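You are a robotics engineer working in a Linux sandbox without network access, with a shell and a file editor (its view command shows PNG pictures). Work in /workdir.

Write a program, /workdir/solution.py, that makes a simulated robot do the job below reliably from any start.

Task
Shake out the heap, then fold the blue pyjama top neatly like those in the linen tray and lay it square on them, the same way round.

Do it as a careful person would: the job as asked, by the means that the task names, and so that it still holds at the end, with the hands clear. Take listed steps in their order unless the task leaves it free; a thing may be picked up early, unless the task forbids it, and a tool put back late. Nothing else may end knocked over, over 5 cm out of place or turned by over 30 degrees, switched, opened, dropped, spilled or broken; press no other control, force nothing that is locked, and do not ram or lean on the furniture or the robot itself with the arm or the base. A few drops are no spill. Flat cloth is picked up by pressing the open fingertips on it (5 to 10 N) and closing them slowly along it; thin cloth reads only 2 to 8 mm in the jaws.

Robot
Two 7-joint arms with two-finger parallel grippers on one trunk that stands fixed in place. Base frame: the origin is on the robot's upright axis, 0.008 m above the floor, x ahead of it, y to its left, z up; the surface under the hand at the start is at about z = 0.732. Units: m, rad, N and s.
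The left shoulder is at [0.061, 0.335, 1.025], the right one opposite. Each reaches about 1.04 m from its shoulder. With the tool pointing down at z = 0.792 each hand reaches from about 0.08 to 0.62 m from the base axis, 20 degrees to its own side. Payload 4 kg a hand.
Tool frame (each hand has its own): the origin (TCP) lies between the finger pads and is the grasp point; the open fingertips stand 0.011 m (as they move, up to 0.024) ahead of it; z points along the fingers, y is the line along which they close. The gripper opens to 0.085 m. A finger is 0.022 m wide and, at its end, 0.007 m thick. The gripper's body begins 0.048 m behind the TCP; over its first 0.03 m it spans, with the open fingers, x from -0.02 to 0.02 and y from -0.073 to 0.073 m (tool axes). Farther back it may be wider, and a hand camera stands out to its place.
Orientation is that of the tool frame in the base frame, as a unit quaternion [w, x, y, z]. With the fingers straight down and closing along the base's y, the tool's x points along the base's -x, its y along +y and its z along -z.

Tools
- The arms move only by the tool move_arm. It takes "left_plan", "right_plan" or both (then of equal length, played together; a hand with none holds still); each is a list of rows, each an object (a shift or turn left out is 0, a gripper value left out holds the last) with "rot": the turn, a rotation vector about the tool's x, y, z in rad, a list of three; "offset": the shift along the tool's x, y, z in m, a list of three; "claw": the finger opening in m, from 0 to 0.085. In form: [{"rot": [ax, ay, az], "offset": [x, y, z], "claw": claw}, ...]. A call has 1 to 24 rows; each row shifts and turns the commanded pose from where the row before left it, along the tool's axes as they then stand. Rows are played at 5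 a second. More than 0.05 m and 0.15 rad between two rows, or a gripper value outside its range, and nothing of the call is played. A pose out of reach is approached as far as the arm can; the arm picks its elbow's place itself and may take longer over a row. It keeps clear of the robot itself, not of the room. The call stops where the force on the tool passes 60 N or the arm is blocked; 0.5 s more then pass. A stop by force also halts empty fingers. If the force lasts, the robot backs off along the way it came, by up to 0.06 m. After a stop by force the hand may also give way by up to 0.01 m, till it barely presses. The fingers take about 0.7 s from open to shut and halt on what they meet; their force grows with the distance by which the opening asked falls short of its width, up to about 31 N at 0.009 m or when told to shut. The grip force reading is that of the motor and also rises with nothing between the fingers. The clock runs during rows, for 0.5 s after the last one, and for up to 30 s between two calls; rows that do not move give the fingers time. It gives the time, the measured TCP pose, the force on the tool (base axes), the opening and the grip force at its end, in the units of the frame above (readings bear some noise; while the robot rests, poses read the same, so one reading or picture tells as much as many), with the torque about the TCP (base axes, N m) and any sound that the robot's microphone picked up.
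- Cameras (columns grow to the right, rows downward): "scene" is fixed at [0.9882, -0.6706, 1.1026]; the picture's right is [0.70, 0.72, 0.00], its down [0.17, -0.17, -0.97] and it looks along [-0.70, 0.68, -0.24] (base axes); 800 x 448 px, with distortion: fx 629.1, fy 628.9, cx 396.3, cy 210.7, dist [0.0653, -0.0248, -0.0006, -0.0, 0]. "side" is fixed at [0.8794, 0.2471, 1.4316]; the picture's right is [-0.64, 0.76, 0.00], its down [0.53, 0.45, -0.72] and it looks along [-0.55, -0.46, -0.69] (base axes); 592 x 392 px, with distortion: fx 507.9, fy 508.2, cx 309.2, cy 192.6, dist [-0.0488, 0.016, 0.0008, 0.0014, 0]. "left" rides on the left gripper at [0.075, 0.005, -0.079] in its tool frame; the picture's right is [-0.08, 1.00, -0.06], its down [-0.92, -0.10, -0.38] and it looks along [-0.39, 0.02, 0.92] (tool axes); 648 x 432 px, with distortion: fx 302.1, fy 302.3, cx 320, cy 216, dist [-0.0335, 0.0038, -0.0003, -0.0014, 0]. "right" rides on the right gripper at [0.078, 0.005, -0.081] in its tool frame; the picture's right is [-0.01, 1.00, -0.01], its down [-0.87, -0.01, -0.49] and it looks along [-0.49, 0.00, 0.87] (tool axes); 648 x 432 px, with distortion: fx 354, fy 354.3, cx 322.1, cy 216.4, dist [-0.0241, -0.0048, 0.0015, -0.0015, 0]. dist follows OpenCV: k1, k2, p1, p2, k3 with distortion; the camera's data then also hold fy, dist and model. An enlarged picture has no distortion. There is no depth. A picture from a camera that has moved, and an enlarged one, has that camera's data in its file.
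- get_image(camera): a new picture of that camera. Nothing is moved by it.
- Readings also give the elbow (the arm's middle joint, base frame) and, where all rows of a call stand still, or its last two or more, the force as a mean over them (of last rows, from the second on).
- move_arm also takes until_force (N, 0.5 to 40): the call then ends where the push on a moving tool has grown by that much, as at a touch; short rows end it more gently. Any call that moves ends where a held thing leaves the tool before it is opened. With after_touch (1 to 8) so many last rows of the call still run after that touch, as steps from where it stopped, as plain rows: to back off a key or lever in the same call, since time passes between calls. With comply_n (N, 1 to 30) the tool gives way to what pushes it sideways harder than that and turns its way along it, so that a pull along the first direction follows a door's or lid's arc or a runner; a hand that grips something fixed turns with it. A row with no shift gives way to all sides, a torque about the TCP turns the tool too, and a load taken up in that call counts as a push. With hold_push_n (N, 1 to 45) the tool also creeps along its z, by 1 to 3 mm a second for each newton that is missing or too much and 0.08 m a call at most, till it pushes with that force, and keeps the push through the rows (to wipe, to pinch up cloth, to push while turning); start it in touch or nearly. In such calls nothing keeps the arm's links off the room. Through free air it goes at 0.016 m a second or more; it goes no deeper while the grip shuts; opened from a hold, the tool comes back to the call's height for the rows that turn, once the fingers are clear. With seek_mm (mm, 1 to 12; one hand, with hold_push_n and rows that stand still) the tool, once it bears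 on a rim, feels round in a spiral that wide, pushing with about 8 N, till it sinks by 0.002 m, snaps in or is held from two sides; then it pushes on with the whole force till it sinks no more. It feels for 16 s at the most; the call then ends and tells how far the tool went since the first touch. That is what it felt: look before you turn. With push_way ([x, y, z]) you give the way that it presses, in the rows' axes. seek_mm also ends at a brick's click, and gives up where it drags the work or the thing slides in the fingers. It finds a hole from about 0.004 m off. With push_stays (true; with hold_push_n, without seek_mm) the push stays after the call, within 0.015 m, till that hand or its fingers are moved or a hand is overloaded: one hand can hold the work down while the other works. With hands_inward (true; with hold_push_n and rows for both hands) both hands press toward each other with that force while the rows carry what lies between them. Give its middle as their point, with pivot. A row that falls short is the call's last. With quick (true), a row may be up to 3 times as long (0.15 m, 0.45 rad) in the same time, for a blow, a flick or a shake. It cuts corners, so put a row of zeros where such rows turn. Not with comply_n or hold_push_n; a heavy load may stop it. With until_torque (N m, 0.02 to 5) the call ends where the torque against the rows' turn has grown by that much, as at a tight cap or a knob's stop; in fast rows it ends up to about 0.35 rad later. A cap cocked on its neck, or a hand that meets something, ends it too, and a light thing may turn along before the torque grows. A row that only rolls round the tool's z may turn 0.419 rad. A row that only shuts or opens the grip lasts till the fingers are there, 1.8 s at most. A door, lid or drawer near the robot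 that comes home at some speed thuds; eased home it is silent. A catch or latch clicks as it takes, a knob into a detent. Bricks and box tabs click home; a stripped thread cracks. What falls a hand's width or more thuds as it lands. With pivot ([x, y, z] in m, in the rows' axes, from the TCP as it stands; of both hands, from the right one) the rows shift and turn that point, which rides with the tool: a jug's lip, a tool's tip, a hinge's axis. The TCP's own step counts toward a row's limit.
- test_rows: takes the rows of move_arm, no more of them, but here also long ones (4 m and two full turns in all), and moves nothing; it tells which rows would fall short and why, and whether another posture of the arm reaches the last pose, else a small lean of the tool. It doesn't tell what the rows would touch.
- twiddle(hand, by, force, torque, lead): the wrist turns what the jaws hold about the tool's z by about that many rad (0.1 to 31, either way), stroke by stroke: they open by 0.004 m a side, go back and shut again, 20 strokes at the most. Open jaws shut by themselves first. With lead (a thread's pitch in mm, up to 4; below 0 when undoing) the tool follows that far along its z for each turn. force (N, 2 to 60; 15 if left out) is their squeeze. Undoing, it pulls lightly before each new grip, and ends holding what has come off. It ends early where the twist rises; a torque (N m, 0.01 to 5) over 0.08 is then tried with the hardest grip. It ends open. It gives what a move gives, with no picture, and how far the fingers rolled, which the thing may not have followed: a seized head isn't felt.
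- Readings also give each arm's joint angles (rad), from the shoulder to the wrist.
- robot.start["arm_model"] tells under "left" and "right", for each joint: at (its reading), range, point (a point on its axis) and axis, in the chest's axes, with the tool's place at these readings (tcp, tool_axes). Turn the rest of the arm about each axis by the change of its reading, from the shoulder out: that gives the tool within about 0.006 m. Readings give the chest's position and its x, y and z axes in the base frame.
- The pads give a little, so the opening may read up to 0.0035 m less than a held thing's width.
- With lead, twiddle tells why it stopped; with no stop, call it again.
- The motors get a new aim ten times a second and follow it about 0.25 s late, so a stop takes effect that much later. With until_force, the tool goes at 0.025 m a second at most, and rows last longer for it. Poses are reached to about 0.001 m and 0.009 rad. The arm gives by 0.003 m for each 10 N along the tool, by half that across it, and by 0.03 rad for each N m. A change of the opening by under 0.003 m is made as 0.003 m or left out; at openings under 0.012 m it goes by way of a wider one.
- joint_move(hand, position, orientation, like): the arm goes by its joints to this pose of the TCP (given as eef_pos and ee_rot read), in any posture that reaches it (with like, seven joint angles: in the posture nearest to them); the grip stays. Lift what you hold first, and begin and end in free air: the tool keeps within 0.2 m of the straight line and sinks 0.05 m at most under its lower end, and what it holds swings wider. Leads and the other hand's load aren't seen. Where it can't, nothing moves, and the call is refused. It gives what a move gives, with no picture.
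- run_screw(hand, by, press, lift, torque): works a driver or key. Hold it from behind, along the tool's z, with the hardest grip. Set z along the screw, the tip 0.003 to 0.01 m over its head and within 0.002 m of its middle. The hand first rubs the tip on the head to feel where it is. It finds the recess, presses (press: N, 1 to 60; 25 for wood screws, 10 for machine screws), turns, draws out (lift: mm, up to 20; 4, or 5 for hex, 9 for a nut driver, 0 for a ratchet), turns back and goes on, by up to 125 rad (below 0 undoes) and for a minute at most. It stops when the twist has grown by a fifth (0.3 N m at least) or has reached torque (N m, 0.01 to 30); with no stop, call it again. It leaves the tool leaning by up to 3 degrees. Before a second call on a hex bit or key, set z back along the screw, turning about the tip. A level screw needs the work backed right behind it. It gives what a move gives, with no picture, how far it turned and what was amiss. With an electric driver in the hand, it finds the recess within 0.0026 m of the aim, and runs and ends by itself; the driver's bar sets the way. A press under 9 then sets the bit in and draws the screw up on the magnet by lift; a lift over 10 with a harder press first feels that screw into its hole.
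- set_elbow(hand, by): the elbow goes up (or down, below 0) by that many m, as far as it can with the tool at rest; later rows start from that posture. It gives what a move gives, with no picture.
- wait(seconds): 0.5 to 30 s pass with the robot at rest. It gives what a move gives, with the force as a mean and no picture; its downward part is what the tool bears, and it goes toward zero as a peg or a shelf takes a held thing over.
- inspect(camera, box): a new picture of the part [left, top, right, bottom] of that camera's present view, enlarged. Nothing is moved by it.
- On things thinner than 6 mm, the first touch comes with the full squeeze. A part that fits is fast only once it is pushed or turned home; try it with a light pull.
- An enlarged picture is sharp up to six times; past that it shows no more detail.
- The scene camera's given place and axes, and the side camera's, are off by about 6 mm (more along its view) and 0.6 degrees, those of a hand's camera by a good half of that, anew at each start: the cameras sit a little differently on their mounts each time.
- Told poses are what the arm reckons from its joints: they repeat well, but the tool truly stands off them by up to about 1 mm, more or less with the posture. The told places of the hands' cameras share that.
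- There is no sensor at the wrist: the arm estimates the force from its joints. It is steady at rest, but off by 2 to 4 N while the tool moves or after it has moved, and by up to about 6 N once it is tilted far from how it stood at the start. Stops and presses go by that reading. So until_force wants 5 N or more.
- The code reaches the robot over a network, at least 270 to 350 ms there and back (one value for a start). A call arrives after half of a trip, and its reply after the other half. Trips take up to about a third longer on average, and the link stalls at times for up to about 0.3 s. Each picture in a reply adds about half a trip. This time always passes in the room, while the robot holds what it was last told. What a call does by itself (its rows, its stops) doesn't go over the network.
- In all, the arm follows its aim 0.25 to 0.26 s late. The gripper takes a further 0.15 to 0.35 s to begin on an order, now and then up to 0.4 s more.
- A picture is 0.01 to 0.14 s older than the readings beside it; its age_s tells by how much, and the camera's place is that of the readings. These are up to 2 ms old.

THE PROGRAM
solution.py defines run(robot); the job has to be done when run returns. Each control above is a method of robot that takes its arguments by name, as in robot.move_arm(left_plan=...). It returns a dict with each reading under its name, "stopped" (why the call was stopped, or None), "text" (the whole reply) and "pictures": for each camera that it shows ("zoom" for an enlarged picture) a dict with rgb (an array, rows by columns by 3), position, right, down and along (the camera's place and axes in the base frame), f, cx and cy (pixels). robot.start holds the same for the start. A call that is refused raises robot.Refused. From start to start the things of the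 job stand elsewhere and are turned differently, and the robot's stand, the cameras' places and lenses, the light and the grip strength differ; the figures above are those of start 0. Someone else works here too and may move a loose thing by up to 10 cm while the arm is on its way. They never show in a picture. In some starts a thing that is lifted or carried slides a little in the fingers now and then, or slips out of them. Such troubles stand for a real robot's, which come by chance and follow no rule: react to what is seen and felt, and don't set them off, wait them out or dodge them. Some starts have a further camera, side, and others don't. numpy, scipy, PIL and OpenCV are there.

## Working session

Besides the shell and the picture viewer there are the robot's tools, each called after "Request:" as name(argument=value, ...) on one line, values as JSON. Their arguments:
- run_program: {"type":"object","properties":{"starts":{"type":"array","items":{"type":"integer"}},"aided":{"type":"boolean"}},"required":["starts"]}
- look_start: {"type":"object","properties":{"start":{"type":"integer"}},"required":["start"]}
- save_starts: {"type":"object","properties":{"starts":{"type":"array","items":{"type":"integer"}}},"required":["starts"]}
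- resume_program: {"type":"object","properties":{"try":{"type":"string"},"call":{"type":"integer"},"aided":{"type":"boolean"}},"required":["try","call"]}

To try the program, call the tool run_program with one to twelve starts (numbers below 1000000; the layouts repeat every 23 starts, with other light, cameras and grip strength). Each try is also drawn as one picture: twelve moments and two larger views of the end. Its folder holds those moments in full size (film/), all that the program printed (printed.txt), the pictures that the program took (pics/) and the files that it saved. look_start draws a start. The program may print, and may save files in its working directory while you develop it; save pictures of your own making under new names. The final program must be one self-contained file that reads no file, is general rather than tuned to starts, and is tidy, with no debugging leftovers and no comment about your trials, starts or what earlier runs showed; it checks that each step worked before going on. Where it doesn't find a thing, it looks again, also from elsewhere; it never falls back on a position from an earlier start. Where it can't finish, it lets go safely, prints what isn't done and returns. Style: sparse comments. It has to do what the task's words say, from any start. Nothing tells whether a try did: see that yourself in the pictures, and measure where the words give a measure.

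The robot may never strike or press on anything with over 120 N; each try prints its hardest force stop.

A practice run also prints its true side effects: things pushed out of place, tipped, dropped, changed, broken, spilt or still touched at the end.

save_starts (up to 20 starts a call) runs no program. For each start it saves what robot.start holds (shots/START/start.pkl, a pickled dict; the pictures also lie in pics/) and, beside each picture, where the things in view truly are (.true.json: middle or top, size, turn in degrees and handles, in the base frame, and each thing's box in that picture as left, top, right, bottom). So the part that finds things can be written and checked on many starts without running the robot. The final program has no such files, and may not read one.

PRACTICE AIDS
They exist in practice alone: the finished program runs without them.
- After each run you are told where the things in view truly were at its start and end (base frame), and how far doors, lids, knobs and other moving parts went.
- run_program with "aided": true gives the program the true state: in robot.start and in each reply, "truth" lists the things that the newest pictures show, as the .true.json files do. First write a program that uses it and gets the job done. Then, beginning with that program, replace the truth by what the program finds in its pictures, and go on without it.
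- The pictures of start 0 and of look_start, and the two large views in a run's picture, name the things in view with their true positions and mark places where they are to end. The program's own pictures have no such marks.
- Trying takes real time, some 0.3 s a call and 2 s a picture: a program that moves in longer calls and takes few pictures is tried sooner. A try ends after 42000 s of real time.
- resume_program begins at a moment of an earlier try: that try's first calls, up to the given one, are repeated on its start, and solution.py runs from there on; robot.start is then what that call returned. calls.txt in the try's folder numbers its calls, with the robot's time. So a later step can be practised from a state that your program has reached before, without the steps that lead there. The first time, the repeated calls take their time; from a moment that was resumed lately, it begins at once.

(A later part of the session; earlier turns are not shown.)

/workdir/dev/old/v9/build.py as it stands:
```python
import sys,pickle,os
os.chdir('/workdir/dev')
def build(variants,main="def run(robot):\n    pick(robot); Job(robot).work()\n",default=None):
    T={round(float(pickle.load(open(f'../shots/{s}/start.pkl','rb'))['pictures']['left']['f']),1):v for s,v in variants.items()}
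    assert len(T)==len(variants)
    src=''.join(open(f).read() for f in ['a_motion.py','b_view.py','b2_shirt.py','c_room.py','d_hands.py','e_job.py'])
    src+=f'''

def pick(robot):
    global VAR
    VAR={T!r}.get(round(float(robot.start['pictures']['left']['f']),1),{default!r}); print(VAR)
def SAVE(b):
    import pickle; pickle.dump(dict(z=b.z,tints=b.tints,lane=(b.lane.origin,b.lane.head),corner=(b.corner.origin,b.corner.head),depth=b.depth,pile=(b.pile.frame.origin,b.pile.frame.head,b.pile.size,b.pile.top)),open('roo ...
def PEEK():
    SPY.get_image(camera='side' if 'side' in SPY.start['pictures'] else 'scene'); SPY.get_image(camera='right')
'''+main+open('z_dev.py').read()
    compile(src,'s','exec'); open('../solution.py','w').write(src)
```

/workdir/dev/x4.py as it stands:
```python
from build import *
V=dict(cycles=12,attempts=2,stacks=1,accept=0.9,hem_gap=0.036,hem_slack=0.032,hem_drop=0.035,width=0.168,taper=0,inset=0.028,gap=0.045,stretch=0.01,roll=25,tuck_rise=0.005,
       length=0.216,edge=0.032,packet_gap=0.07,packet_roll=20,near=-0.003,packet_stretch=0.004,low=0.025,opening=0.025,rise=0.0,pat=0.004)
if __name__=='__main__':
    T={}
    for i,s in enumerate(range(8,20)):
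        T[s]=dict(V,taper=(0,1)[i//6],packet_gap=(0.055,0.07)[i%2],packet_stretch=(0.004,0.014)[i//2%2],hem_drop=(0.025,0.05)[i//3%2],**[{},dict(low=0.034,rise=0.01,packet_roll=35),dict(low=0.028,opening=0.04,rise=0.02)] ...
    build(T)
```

```bash
cd /workdir/dev && cat e_job.py && python3 x4.py
```

```text
def along(bar, path, stretch=0.0):
    """Bars ahead of a bar, each from its distance, height and roll."""
    return [Bar(*(bar[:2] + ahead * way(bar.head)), height, bar.head, bar.span + stretch, roll) for ahead, height, roll in path]


class Spreader(Hands):
    """From a heap to a top that lies flat, front up, with its collar away from the robot."""

    held = ()

    def over(self, ahead, aside, height, turned, span):
        return Bar(*self.lane.out([ahead, aside]), height, self.lane.head + turned, span)

    def trail(self, place, height=0.014):
        """Lift the top with one hand, shake it and draw it out across the table."""
        poses = self.plan_pinch([place], height=height)
        self.pinch(poses, 0.05)
        hand, = poses
        tip, rot = self.hold(hand)
        start, end = self.lane.out([[0.36, -0.13 * SIDE[hand] - 0.02], [0.1, 0.2 * SIDE[hand] - 0.02]])
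        stops = [{hand: Hold(at(start + part * (end - start), self.z + level), rot)}
                 for part, level in ((0, 0.58), (0.1, 0.36), (0.4, 0.22), (0.7, 0.08), (1, 0.02))]
        lift = self.route([{hand: Hold(tip + 0.3 * UP, rot)}, stops[0]], 15, 0.08)
        self.carry(*lift, *self.shake(lift[-1]))
        self.carry(*self.route(stops[1:], 10))
        self.held = [end]
        self.let_go([hand])

    def hang(self, span=None):
        """Lift what both hands hold, spread it to a span or till it is taut, and shake it; gives the span."""
        bar = self.bar()
        high = self.over(0.25, -0.04, 0.5, 0, span or bar.span + 0.015)
        self.carry(*self.sweep([bar, bar._replace(height=0.13), high], 25, 0.08))
        if span is None and high.span < 0.45:
            apart = at(self.lane.axes[1], 0) * (0.47 - high.span) / 2
            self.carry({**{hand: To(self.pos(hand) + SIDE[hand] * apart) for hand in HANDS}, "step": 0.0025}, until_force=5)
            high = high._replace(span=self.bar().span - 0.012)
        slack = self.sweep([self.bar(), high._replace(span=high.span - 0.015)], 25)
        self.carry(*slack, *self.shake(slack[-1]))
        return high.span

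    def lay(self, path, turned, span):
        self.carry(*self.sweep([self.bar(), *(self.over(*place, turned, span) for place in path)], 10))
        self.held = [self.hold(hand).tip[:2] for hand in HANDS]
        self.let_go(HANDS)

    def spread(self, places):
        self.pinch(self.plan_pinch(places), 0.05)
        span = self.hang()
        aside = min(0, 0.19 - span / 2)
        self.lay([(0.46, aside, 0.45), (0.44, aside, 0.3), (0.2, aside, 0.07), (0.07, aside, 0.02)], 0, span)

    def print_is_ahead(self, span):
        """Show the top, hanging by its hem, to the scene camera: is its front on the side away from the robot?"""
        toward = self.lane.into(self.robot.start["pictures"]["scene"]["position"]) - [0.26, 0]
        turned = np.clip(wrap(heading(toward) + 45, 180) - 45, -90, 0)
        bar = self.over(0.26, -0.03, 0.43, turned, span)
        self.carry(*self.sweep([self.bar(), bar], 20, 0.07))
        view = View(self.picture("scene"))
        across, up = np.meshgrid(np.linspace(-0.07, 0.07, 29), np.linspace(-0.06, 0.06, 25) + HEM[0] - PRINT)
        points = at(bar, self.z + bar.height) + across[..., None] * at(way(bar.head + 90), 0) + up[..., None] * UP
        tints = cv2.remap(view.tint.sum(axis=2), view.pixels(points).astype(np.float32), None, cv2.INTER_LINEAR)
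        print("print share", (tints < -0.35).mean(), (tints > 0.2).mean(), turned)
        return ((tints < -0.35).mean() > 0.06) == (toward @ way(turned) > 0)

    def spread_by_hem(self, places, front_up):
        """Lay the top front up: along the lane if it hangs that way round, or else across it."""
        self.pinch(self.plan_pinch(places, [HANDS] if front_up else None), VAR["hem_gap"])
        span = self.hang(2 * HEM[1] - VAR["hem_slack"])
        if front_up or self.print_is_ahead(span):
            self.lay([(0.47, -0.015, 0.44), (0.45, -0.015, 0.33), (0.16, -0.01, 0.08), (0.06, -0.01, VAR["hem_drop"])], 0, span)
        else:
            self.lay([(0.25, 0.215, 0.43), (0.25, 0.205, 0.33), (0.25, -0.08, 0.08), (0.25, -0.18, VAR["hem_drop"])], -90, span)

    def spread_by_shoulders(self, mask, frame):
        """Let the hem and sides fall open, and lay the top as it lay."""
        points = GRID[depth_in(mask) > 0.016]
        places = [points[np.linalg.norm(frame.into(points) - (SHOULDER - [PRINT, 0]) * [1, side], axis=1).argmin()] for side in (1, -1)]
        self.pinch(self.plan_pinch(places, [HANDS]), 0.04)
        span = self.hang(dist(*places) - 0.005)
        self.lay([(0.04, 0, 0.42), (0.06, 0, 0.31), (0.32, 0, 0.09), (0.42, 0, 0.045)], 0, span)

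    def is_free(self, place):
        """Whether a place is on the bare table, clear of its edge, the wall, the parked tub and the tray."""
        ahead, aside = self.corner.into(place)
        return 0.01 < ahead < 0.5 and aside < -0.08 and (np.abs(self.pile.frame.into(place)) > self.pile.size / 2 + 0.08).any()

    def open_up(self, mask, misses):
        """One step from however the top lies toward lying open; another one after each miss."""
        def fresh(place):
            return min([dist(place, other) for other in self.held], default=1)

        def promise(corner):
            return fresh(corner[0]) - 0.5 * corner[1]

        found = sorted((corner for corner in corners(mask) if self.is_free(corner[0])), key=promise, reverse=True)
        if not found or misses % 4 == 3:
            place = GRID.reshape(-1, 2)[depth_in(mask).argmax()]
            return self.trail(place, 0.035 if self.is_free(place) else self.pile.top - self.z + 0.035)
        hem = square_end(mask, [place for place, _ in found if fresh(place) > 0.04])
        if hem and misses < 2:
            return self.spread_by_hem(hem_places(mask, hem), False)
        pairs = [(a, b) for a, b in itertools.combinations(found, 2) if dist(a[0], b[0]) > 0.28 and fresh(a[0]) > 0.1]
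        if self.held and pairs and misses < 2:
            a, b = max(pairs, key=lambda pair: dist(pair[0][0], pair[1][0]) + 0.4 * sum(map(promise, pair)))
            return self.spread([a[0], b[0]])
        return self.trail(found[misses // 2 % len(found)][0])

    def flatten(self):
        """Gives the sight of the flat top and its frame."""
        misses, leeway = 0, 0.0
        for _ in range(VAR["cycles"]):
            sight = self.look()
            frame = front_frame(sight)
            turned = abs(wrap(frame.head - self.lane.head)) if frame else 180
            if turned < 15 and rumple(sight, frame) < leeway:
                return sight, frame
            try:
                hem = hem_places(sight.mask, frame) if frame else ()
                if turned > 115 or misses > 1:
                    self.open_up(sight.mask, misses)
                elif turned < 45 and (self.held and frame.into(self.held[0])[0] < 0 or not all(map(self.is_free, hem))):
                    self.spread_by_shoulders(sight.mask, frame)
                    leeway += 0.002
                else:
                    self.spread_by_hem(hem, True)
                misses = 0
            except Stuck as error:
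                print("STUCK", error)
                misses += 1
                self.put_down()
        raise Stuck("the top could not be spread out flat")

    def put_down(self):
        """Lower whatever the hands still hold onto the table and let go."""
        hands = [hand for hand in HANDS if HELD < self.width(hand) < 0.018 and self.hold(hand).tip[2] > self.z + 0.05]
        if len(hands) == 1:
            hand, = hands
            self.go({OTHER[hand]: self.rest(OTHER[hand]), "step": 0.1})
            self.go(*self.route([{hand: Hold(at(self.lane.out([0.25, aside * SIDE[hand]]), self.z + height), self.rot(hand))}
                                 for aside, height in ((-0.1, 0.5), (0.15, 0.03))], 10))
            self.held = [self.hold(hand).tip[:2]]
        elif hands:
            self.go(*self.sweep([self.bar(), self.bar()._replace(height=0.08)], 10))
        self.let_go(HANDS)


class Job(Spreader):
    def take_crease(self, mask, crease, yaws, inward, gap, thickness, drift=0):
        """Pinch all layers at both ends of a crease, a frame that faces the part which is to stay on top."""
        points = crease.into(GRID[mask])
        line = points[np.abs(points[:, 0]) < 0.005, 1]
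        places = crease.out([[0, line.max() - inward], [0, line.min() + inward]])
        self.pinch(self.plan_pinch(places, [HANDS], dict(zip(HANDS, yaws)), 0.008), gap, drift * gap / 2 * crease.axes[0])
        thin = [hand for hand in HANDS if self.width(hand) < thickness]
        if thin:
            self.knead(thin, gap * np.array([0.5, 1, 0.75, 0.5, 0.25, 0]), 10)
        return self.bar()

    def tuck(self, mask, frame, side):
        """Lift a side of the top along the axis of a frame and lay it down with the sleeve beneath."""
        bar = self.take_crease(mask, Frame(frame.origin, frame.head - 90 * side), [frame.head] * 2, VAR["inset"], VAR["gap"], 0.003, 1)
        roll, depth = VAR["roll"], VAR["gap"] / 2
        radius = VAR["width"] - depth
        up = along(bar, [(radius * (1 - cos), 1.08 * radius * sin, 0) for cos, sin in map(way, (25, 50, 80))], VAR["stretch"])
        down = along(bar, [(0.068, 0.118, 10), (0.075 - depth, 0.07 - depth, roll), (0.02, 0.022, roll), (0, 0.017, roll / 2)], VAR["stretch"])
        legs = self.sweep([bar, *up, *down], step=0.027)
        self.carry(*legs[:3])
        PEEK()
        self.carry(*legs[3:])
        self.stroke_off(bar, 0.02, depth + 0.03, VAR["tuck_rise"])
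        return self.look()

    def tuck_sides(self, sight, frame, leeway):
        """Fold both sides under; False, with the top shaken open again, if an edge has not come out straight."""
        width = VAR["width"]
        crease = Frame(frame.out([0, width / 2]), frame.head - VAR["taper"])
        for side in (1, -1):
            sight = self.tuck(sight.mask, crease, side)
            ahead, aside = edge_of(sight.mask, crease, side).T
            slope, level = stats.theilslopes(aside, ahead)[:2]
            edge = Frame(crease.out([0, level]), crease.head + heading([1, slope]))
            if sight.mark is None:
                return False
            flaws = np.array([np.abs(aside - level - slope * ahead).max(), edge.into(sight.mark)[1] + side * width / 2, 0.12 * slope])
            print("edge", level, flaws)
            if np.abs(flaws).max() > leeway:
                self.spread_by_shoulders(sight.mask, Frame(sight.mark, frame.head))
                return False
            crease = Frame(edge.out([0, -width]), edge.head + 2 * VAR["taper"])
        return True

    def stack(self):
        """Lift the strip by its middle, so that it folds in half, and lay it on the pile."""
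        self.withdraw({"left": self.rest("left")})
        self.push_tray(self.lane.out([self.lane.into(self.pile.frame.origin)[0], -0.32]))
        self.find_pile([])
        SAVE(self)
        pile, depth, stretch, roll = self.pile, VAR["packet_gap"] / 2, VAR["packet_stretch"], VAR["packet_roll"]
        top = (self.feel("right", pile.frame.out([-0.04, 0]), pile.top) or pile.top) - self.z
        mask = self.close_look(self.lane.out([0.3, 0]), self.z + 0.012).mask
        frame, size = tight_box(outline(mask), self.lane.head)
        ahead, aside = frame.into(GRID[mask]).T
        print("strip", size, frame.head, mask.sum() * CELL ** 2 / size.prod(), top, pile.top - self.z)
        crease = Frame(frame.out([ahead[np.abs(aside) < 0.015].max() - VAR["length"], 0]), frame.head)
        bar = self.take_crease(mask, crease, frame.head + np.array([90, -90]), VAR["edge"], 2 * depth, 0.0055)
        end = Bar(*pile.frame.out([depth + VAR["near"] - pile.size[0] / 2, 0]), 0, wrap(pile.frame.head), bar.span)
        drop, low = VAR["length"] + 0.005 - depth, top + VAR["low"]
        up = along(bar, [(0, drop + 0.03, 0), (0, top + drop + 0.04, 15)], stretch)
        down = along(end, [(drop + 0.005, top + drop + 0.04, 35), (drop, top + drop, 40), (0.025, low + 0.015, roll), (0, low, roll)], stretch)
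        legs = self.sweep([bar, *up, *down], step=0.026)
        self.carry(*legs[:3])
        PEEK()
        self.carry(*legs[3:])
        PEEK()
        self.stroke_off(end, VAR["opening"], depth + 0.035, VAR["rise"])

    def untidiness(self):
        """How far the top on the pile is from neat, as a share of what is allowed."""
        sight = self.close_look(self.pile.frame.origin, self.pile.top + 0.012)
        if sight.mark is None:
            return np.inf
        frame, size, ring = self.pile.frame, self.pile.size + 0.014, outline(sight.mask)
        sides = [side * edge_of(sight.mask, frame, side)[:, 1] for side in (1, -1)]
        sides.append(edge_of(sight.mask, Frame(frame.origin, frame.head + 90), 1)[:, 1])
        low, high = frame.into(ring).min(axis=0), frame.into(ring).max(axis=0)
        mark = frame.into(sight.mark) - [high[0] + PRINT - COLLAR[0], (low[1] + high[1]) / 2]
        flaws = np.r_[np.r_[high - size / 2, -low - size / 2, high - low - size, mark] / 0.025,
                      [(edge.max() - np.median(edge)) / 0.015 for edge in sides]]
        print("untidy", flaws)
        PEEK()
        return np.abs(flaws).max()

    def pat(self):
        """Nudge in what stands out beyond the sides of the pile."""
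        frame, goal = self.pile.frame, self.pile.size[1] / 2 + VAR["pat"]
        mask = self.close_look(frame.origin, self.pile.top + 0.012).mask
        for side in (1, -1):
            edge = edge_of(mask, frame, side) * [1, side]
            ahead, aside = edge[edge[:, 1] > edge[:, 1].max() - 0.006].mean(axis=0)
            if aside > goal + 0.006:
                start, end = (at(frame.out([min(ahead, 0.065), side * (out + 0.011)]), self.pile.top + TIP + 0.004) for out in (aside + 0.015, goal))
                self.go({"right": To(start + 0.08 * UP, aim(frame.head - 90, 0), 0.04), "step": 0.1}, {"right": To(start), "step": 0.025},
                        {"right": To(end), "step": 0.008}, {"right": To(start), "step": 0.015}, {"right": To(start + 0.08 * UP)})

    def work(self):
        self.find_pile(self.survey().values())
        self.park_tub()
        stacked = 0
        for attempt in range(VAR["attempts"]):
            try:
                self.return_tray()
                self.find_lane()
                SAVE(self)
                if self.tuck_sides(*self.flatten(), 0.014 + 0.002 * attempt):
                    self.held = ()
                    self.stack()
                    stacked += 1
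                    self.untidiness()
                    self.pat()
                    if self.untidiness() < VAR["accept"] or stacked >= VAR["stacks"]:
                        return
            except Stuck as error:
                print("STUCK", error)
                self.put_down()
        raise Stuck("the top does not lie neatly folded on the pile")

    def retire(self):
        self.withdraw({hand: self.rest(hand) for hand in HANDS})
```

Request:
run_program(starts=[8,9,10,11,12,13,14,15,16,17,18,19], aided=true)

```text
start 8: the program ran to its end; ended at 634 s after 234 calls; force stops 0; side effects: none; picture: runs/015_start8/film.png
truly, at the start (base frame, m): blue pyjama top middle [0.607, -0.061, 0.758], its own corners (two of the hem, then the upper outer ends) [[0.616, 0.003, 0.732], [0.6, -0.072, 0.756], [0.555, 0.029, 0.732], [0.681, -0.171, 0.732]], the middle of its top edge [0.513, -0.033, 0.732], 21% lying open; folded green pyjama top middle [0.563, -0.381, 0.767], turned -101.0 degrees; folded pink pyjama top middle [0.559, -0.395, 0.746], turned -103.0 degrees; linen tray middle [0.561, -0.385, 0.736], turned -102.0 degrees; wash tub middle [0.806, 0.237, 0.776], turned -106.0 degrees
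truly, at the end (base frame, m): blue pyjama top middle [0.562, -0.382, 0.791], its own corners (two of the hem, then the upper outer ends) [[0.636, -0.344, 0.791], [0.646, -0.446, 0.785], [0.607, -0.382, 0.782], [0.598, -0.371, 0.788]], the middle of its top edge [0.671, -0.425, 0.776], 28% lying open
real 5290

start 9: the program ran to its end; ended at 664 s after 225 calls; force stops 1, the hardest at 132 N; side effects: none; picture: runs/015_start9/film.png
truly, at the start (base frame, m): blue pyjama top middle [0.631, -0.132, 0.771], its own corners (two of the hem, then the upper outer ends) [[0.7, -0.181, 0.74], [0.673, -0.129, 0.739], [0.619, -0.02, 0.739], [0.614, -0.217, 0.739]], the middle of its top edge [0.621, -0.182, 0.74], 22% lying open; folded green pyjama top middle [0.584, -0.491, 0.774], turned -68.0 degrees; folded pink pyjama top middle [0.585, -0.503, 0.753], turned -71.0 degrees; linen tray middle [0.584, -0.496, 0.743], turned -69.0 degrees
truly, at the end (base frame, m): blue pyjama top middle [0.705, 0.078, 0.748], its own corners (two of the hem, then the upper outer ends) [[0.495, 0.129, 0.74], [0.479, 0.057, 0.74], [0.795, 0.062, 0.743], [0.816, 0.053, 0.739]], the middle of its top edge [0.886, 0.06, 0.748], 43% lying open
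real 6601

start 10: the program ran to its end; ended at 392 s after 155 calls; force stops 0; side effects: none; picture: runs/015_start10/film.png
truly, at the start (base frame, m): blue pyjama top middle [0.609, -0.024, 0.777], its own corners (two of the hem, then the upper outer ends) [[0.57, -0.015, 0.748], [0.643, -0.002, 0.748], [0.679, -0.015, 0.751], [0.59, 0.066, 0.748]], the middle of its top edge [0.692, -0.022, 0.765], 20% lying open
truly, at the end (base frame, m): blue pyjama top middle [0.697, -0.412, 0.81], its own corners (two of the hem, then the upper outer ends) [[0.764, -0.346, 0.801], [0.78, -0.439, 0.808], [0.751, -0.404, 0.801], [0.73, -0.381, 0.809]], the middle of its top edge [0.803, -0.418, 0.795], 29% lying open
real 3001

start 11: the program ran to its end; ended at 647 s after 216 calls; force stops 0; side effects: none; picture: runs/015_start11/film.png
truly, at the start (base frame, m): blue pyjama top middle [0.636, -0.103, 0.768], its own corners (two of the hem, then the upper outer ends) [[0.636, -0.046, 0.736], [0.65, -0.088, 0.736], [0.647, -0.184, 0.736], [0.546, -0.061, 0.736]], the middle of its top edge [0.663, -0.158, 0.752], 20% lying open; wash tub middle [0.85, 0.208, 0.78], turned -100.0 degrees; folded green pyjama top middle [0.575, -0.434, 0.771], turned -76.0 degrees; folded pink pyjama top middle [0.577, -0.439, 0.75], turned -79.0 degrees
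truly, at the end (base frame, m): blue pyjama top middle [0.641, 0.041, 0.745], its own corners (two of the hem, then the upper outer ends) [[0.441, 0.16, 0.746], [0.442, -0.054, 0.737], [0.691, -0.031, 0.736], [0.69, 0.162, 0.737]], the middle of its top edge [0.751, 0.07, 0.739], 50% lying open
real 6268

start 12: the program ran to its end; ended at 1044 s after 381 calls; force stops 0; side effects: none; picture: runs/015_start12/film.png
truly, at the start (base frame, m): blue pyjama top middle [0.678, -0.137, 0.78], its own corners (two of the hem, then the upper outer ends) [[0.615, -0.174, 0.751], [0.658, -0.172, 0.752], [0.745, -0.162, 0.75], [0.603, -0.094, 0.75]], the middle of its top edge [0.727, -0.114, 0.753], 18% lying open; folded green pyjama top middle [0.629, -0.476, 0.785], turned -117.0 degrees; folded pink pyjama top middle [0.622, -0.477, 0.764], turned -120.0 degrees; linen tray middle [0.625, -0.479, 0.755], turned -118.0 degrees
truly, at the end (base frame, m): blue pyjama top middle [0.619, -0.465, 0.813], its own corners (two of the hem, then the upper outer ends) [[0.714, -0.421, 0.797], [0.679, -0.525, 0.803], [0.687, -0.462, 0.812], [0.693, -0.482, 0.801]], the middle of its top edge [0.711, -0.539, 0.797], 29% lying open
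real 8492

start 13: the program ran to its end; ended at 826 s after 285 calls; force stops 0; side effects: none; picture: runs/015_start13/film.png
truly, at the start (base frame, m): blue pyjama top middle [0.652, 0.081, 0.765], its own corners (two of the hem, then the upper outer ends) [[0.706, 0.095, 0.745], [0.689, 0.119, 0.732], [0.573, 0.104, 0.732], [0.718, 0.125, 0.732]], the middle of its top edge [0.675, 0.059, 0.735], 16% lying open; folded green pyjama top middle [0.705, -0.36, 0.767], turned -105.0 degrees; folded pink pyjama top middle [0.7, -0.364, 0.746], turned -107.0 degrees; linen tray middle [0.703, -0.364, 0.736], turned -106.0 degrees; wash tub middle [0.766, 0.39, 0.776], turned -84.0 degrees
truly, at the end (base frame, m): blue pyjama top middle [0.611, 0.075, 0.737], its own corners (two of the hem, then the upper outer ends) [[0.452, 0.216, 0.757], [0.479, -0.075, 0.752], [0.737, -0.152, 0.743], [0.672, 0.292, 0.741]], the middle of its top edge [0.798, 0.095, 0.733], 82% lying open
real 7628

start 14: the program ran to its end; ended at 606 s after 228 calls; force stops 0; side effects: none; picture: runs/015_start14/film.png
truly, at the start (base frame, m): blue pyjama top middle [0.663, -0.14, 0.762], its own corners (two of the hem, then the upper outer ends) [[0.731, -0.15, 0.733], [0.71, -0.131, 0.733], [0.629, -0.075, 0.733], [0.728, -0.206, 0.733]], the middle of its top edge [0.68, -0.168, 0.734], 19% lying open; folded green pyjama top middle [0.628, -0.378, 0.768], turned -116.0 degrees; folded pink pyjama top middle [0.622, -0.381, 0.747], turned -119.0 degrees; linen tray middle [0.625, -0.382, 0.737], turned -118.0 degrees
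truly, at the end (base frame, m): blue pyjama top middle [0.651, -0.306, 0.781], its own corners (two of the hem, then the upper outer ends) [[0.636, -0.266, 0.782], [0.526, -0.31, 0.783], [0.631, -0.256, 0.768], [0.649, -0.217, 0.741]], the middle of its top edge [0.739, -0.245, 0.733], 28% lying open
real 4651

start 15: the program ran to its end; ended at 419 s after 172 calls; force stops 0; side effects: none; picture: runs/015_start15/film.png
truly, at the start (base frame, m): blue pyjama top middle [0.667, -0.033, 0.773], its own corners (two of the hem, then the upper outer ends) [[0.732, -0.039, 0.745], [0.651, -0.033, 0.745], [0.583, 0.033, 0.744], [0.712, -0.121, 0.744]], the middle of its top edge [0.566, -0.027, 0.748], 22% lying open; folded green pyjama top middle [0.637, -0.364, 0.779], turned -91.0 degrees; wash tub middle [0.799, 0.296, 0.788], turned -67.0 degrees; folded pink pyjama top middle [0.636, -0.375, 0.758], turned -93.0 degrees; linen tray middle [0.636, -0.369, 0.749], turned -92.0 degrees
truly, at the end (base frame, m): blue pyjama top middle [0.631, -0.36, 0.807], its own corners (two of the hem, then the upper outer ends) [[0.733, -0.299, 0.797], [0.713, -0.412, 0.798], [0.668, -0.345, 0.815], [0.653, -0.395, 0.795]], the middle of its top edge [0.74, -0.343, 0.794], 27% lying open
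real 2797

start 16: the program ran to its end; ended at 809 s after 298 calls; force stops 0; side effects: none; picture: runs/015_start16/film.png
truly, at the start (base frame, m): blue pyjama top middle [0.634, -0.022, 0.768], its own corners (two of the hem, then the upper outer ends) [[0.653, -0.097, 0.739], [0.631, -0.046, 0.74], [0.566, 0.031, 0.739], [0.709, -0.03, 0.739]], the middle of its top edge [0.609, 0.041, 0.748], 19% lying open; folded green pyjama top middle [0.663, -0.348, 0.774], turned -93.0 degrees; folded pink pyjama top middle [0.661, -0.36, 0.753], turned -96.0 degrees; linen tray middle [0.662, -0.353, 0.743], turned -94.0 degrees; wash tub middle [0.789, 0.329, 0.783], turned -89.0 degrees
truly, at the end (base frame, m): blue pyjama top middle [0.658, -0.345, 0.8], its own corners (two of the hem, then the upper outer ends) [[0.741, -0.315, 0.805], [0.753, -0.392, 0.786], [0.714, -0.336, 0.796], [0.677, -0.347, 0.802]], the middle of its top edge [0.763, -0.357, 0.786], 26% lying open
real 7060

start 17: the program ran to its end; ended at 706 s after 252 calls; force stops 0; side effects: none; picture: runs/015_start17/film.png
truly, at the start (base frame, m): blue pyjama top middle [0.661, -0.082, 0.769], its own corners (two of the hem, then the upper outer ends) [[0.672, -0.04, 0.736], [0.687, -0.091, 0.736], [0.66, -0.199, 0.736], [0.607, -0.038, 0.736]], the middle of its top edge [0.658, -0.112, 0.791], 18% lying open; folded green pyjama top middle [0.647, -0.482, 0.771], turned -96.0 degrees; folded pink pyjama top middle [0.645, -0.491, 0.75], turned -99.0 degrees; linen tray middle [0.645, -0.486, 0.74], turned -98.0 degrees; wash tub middle [0.812, 0.222, 0.78], turned -94.0 degrees
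truly, at the end (base frame, m): blue pyjama top middle [0.647, -0.48, 0.796], its own corners (two of the hem, then the upper outer ends) [[0.717, -0.416, 0.787], [0.712, -0.54, 0.796], [0.697, -0.458, 0.793], [0.713, -0.499, 0.79]], the middle of its top edge [0.764, -0.504, 0.78], 30% lying open
real 6060

start 18: the program ran to its end; ended at 498 s after 193 calls; force stops 0; side effects: none; picture: runs/015_start18/film.png
truly, at the start (base frame, m): blue pyjama top middle [0.657, -0.081, 0.776], its own corners (two of the hem, then the upper outer ends) [[0.627, -0.108, 0.747], [0.666, -0.096, 0.786], [0.693, -0.189, 0.747], [0.599, -0.009, 0.747]], the middle of its top edge [0.733, -0.116, 0.751], 19% lying open; folded green pyjama top middle [0.632, -0.445, 0.782], turned -112.0 degrees; folded pink pyjama top middle [0.627, -0.45, 0.761], turned -115.0 degrees; linen tray middle [0.629, -0.449, 0.751], turned -114.0 degrees
truly, at the end (base frame, m): blue pyjama top middle [0.622, -0.444, 0.807], its own corners (two of the hem, then the upper outer ends) [[0.731, -0.419, 0.805], [0.677, -0.535, 0.794], [0.678, -0.46, 0.806], [0.663, -0.443, 0.805]], the middle of its top edge [0.722, -0.493, 0.794], 30% lying open
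real 4350

start 19: the program ran to its end; ended at 575 s after 213 calls; force stops 0; side effects: none; picture: runs/015_start19/film.png
truly, at the start (base frame, m): blue pyjama top middle [0.607, -0.072, 0.768], its own corners (two of the hem, then the upper outer ends) [[0.545, -0.07, 0.741], [0.579, -0.08, 0.741], [0.688, -0.146, 0.741], [0.506, -0.07, 0.74]], the middle of its top edge [0.676, -0.07, 0.743], 20% lying open
truly, at the end (base frame, m): blue pyjama top middle [0.653, -0.453, 0.799], its own corners (two of the hem, then the upper outer ends) [[0.756, -0.417, 0.791], [0.726, -0.553, 0.796], [0.712, -0.448, 0.799], [0.677, -0.491, 0.791]], the middle of its top edge [0.757, -0.486, 0.788], 28% lying open
real 4808
```

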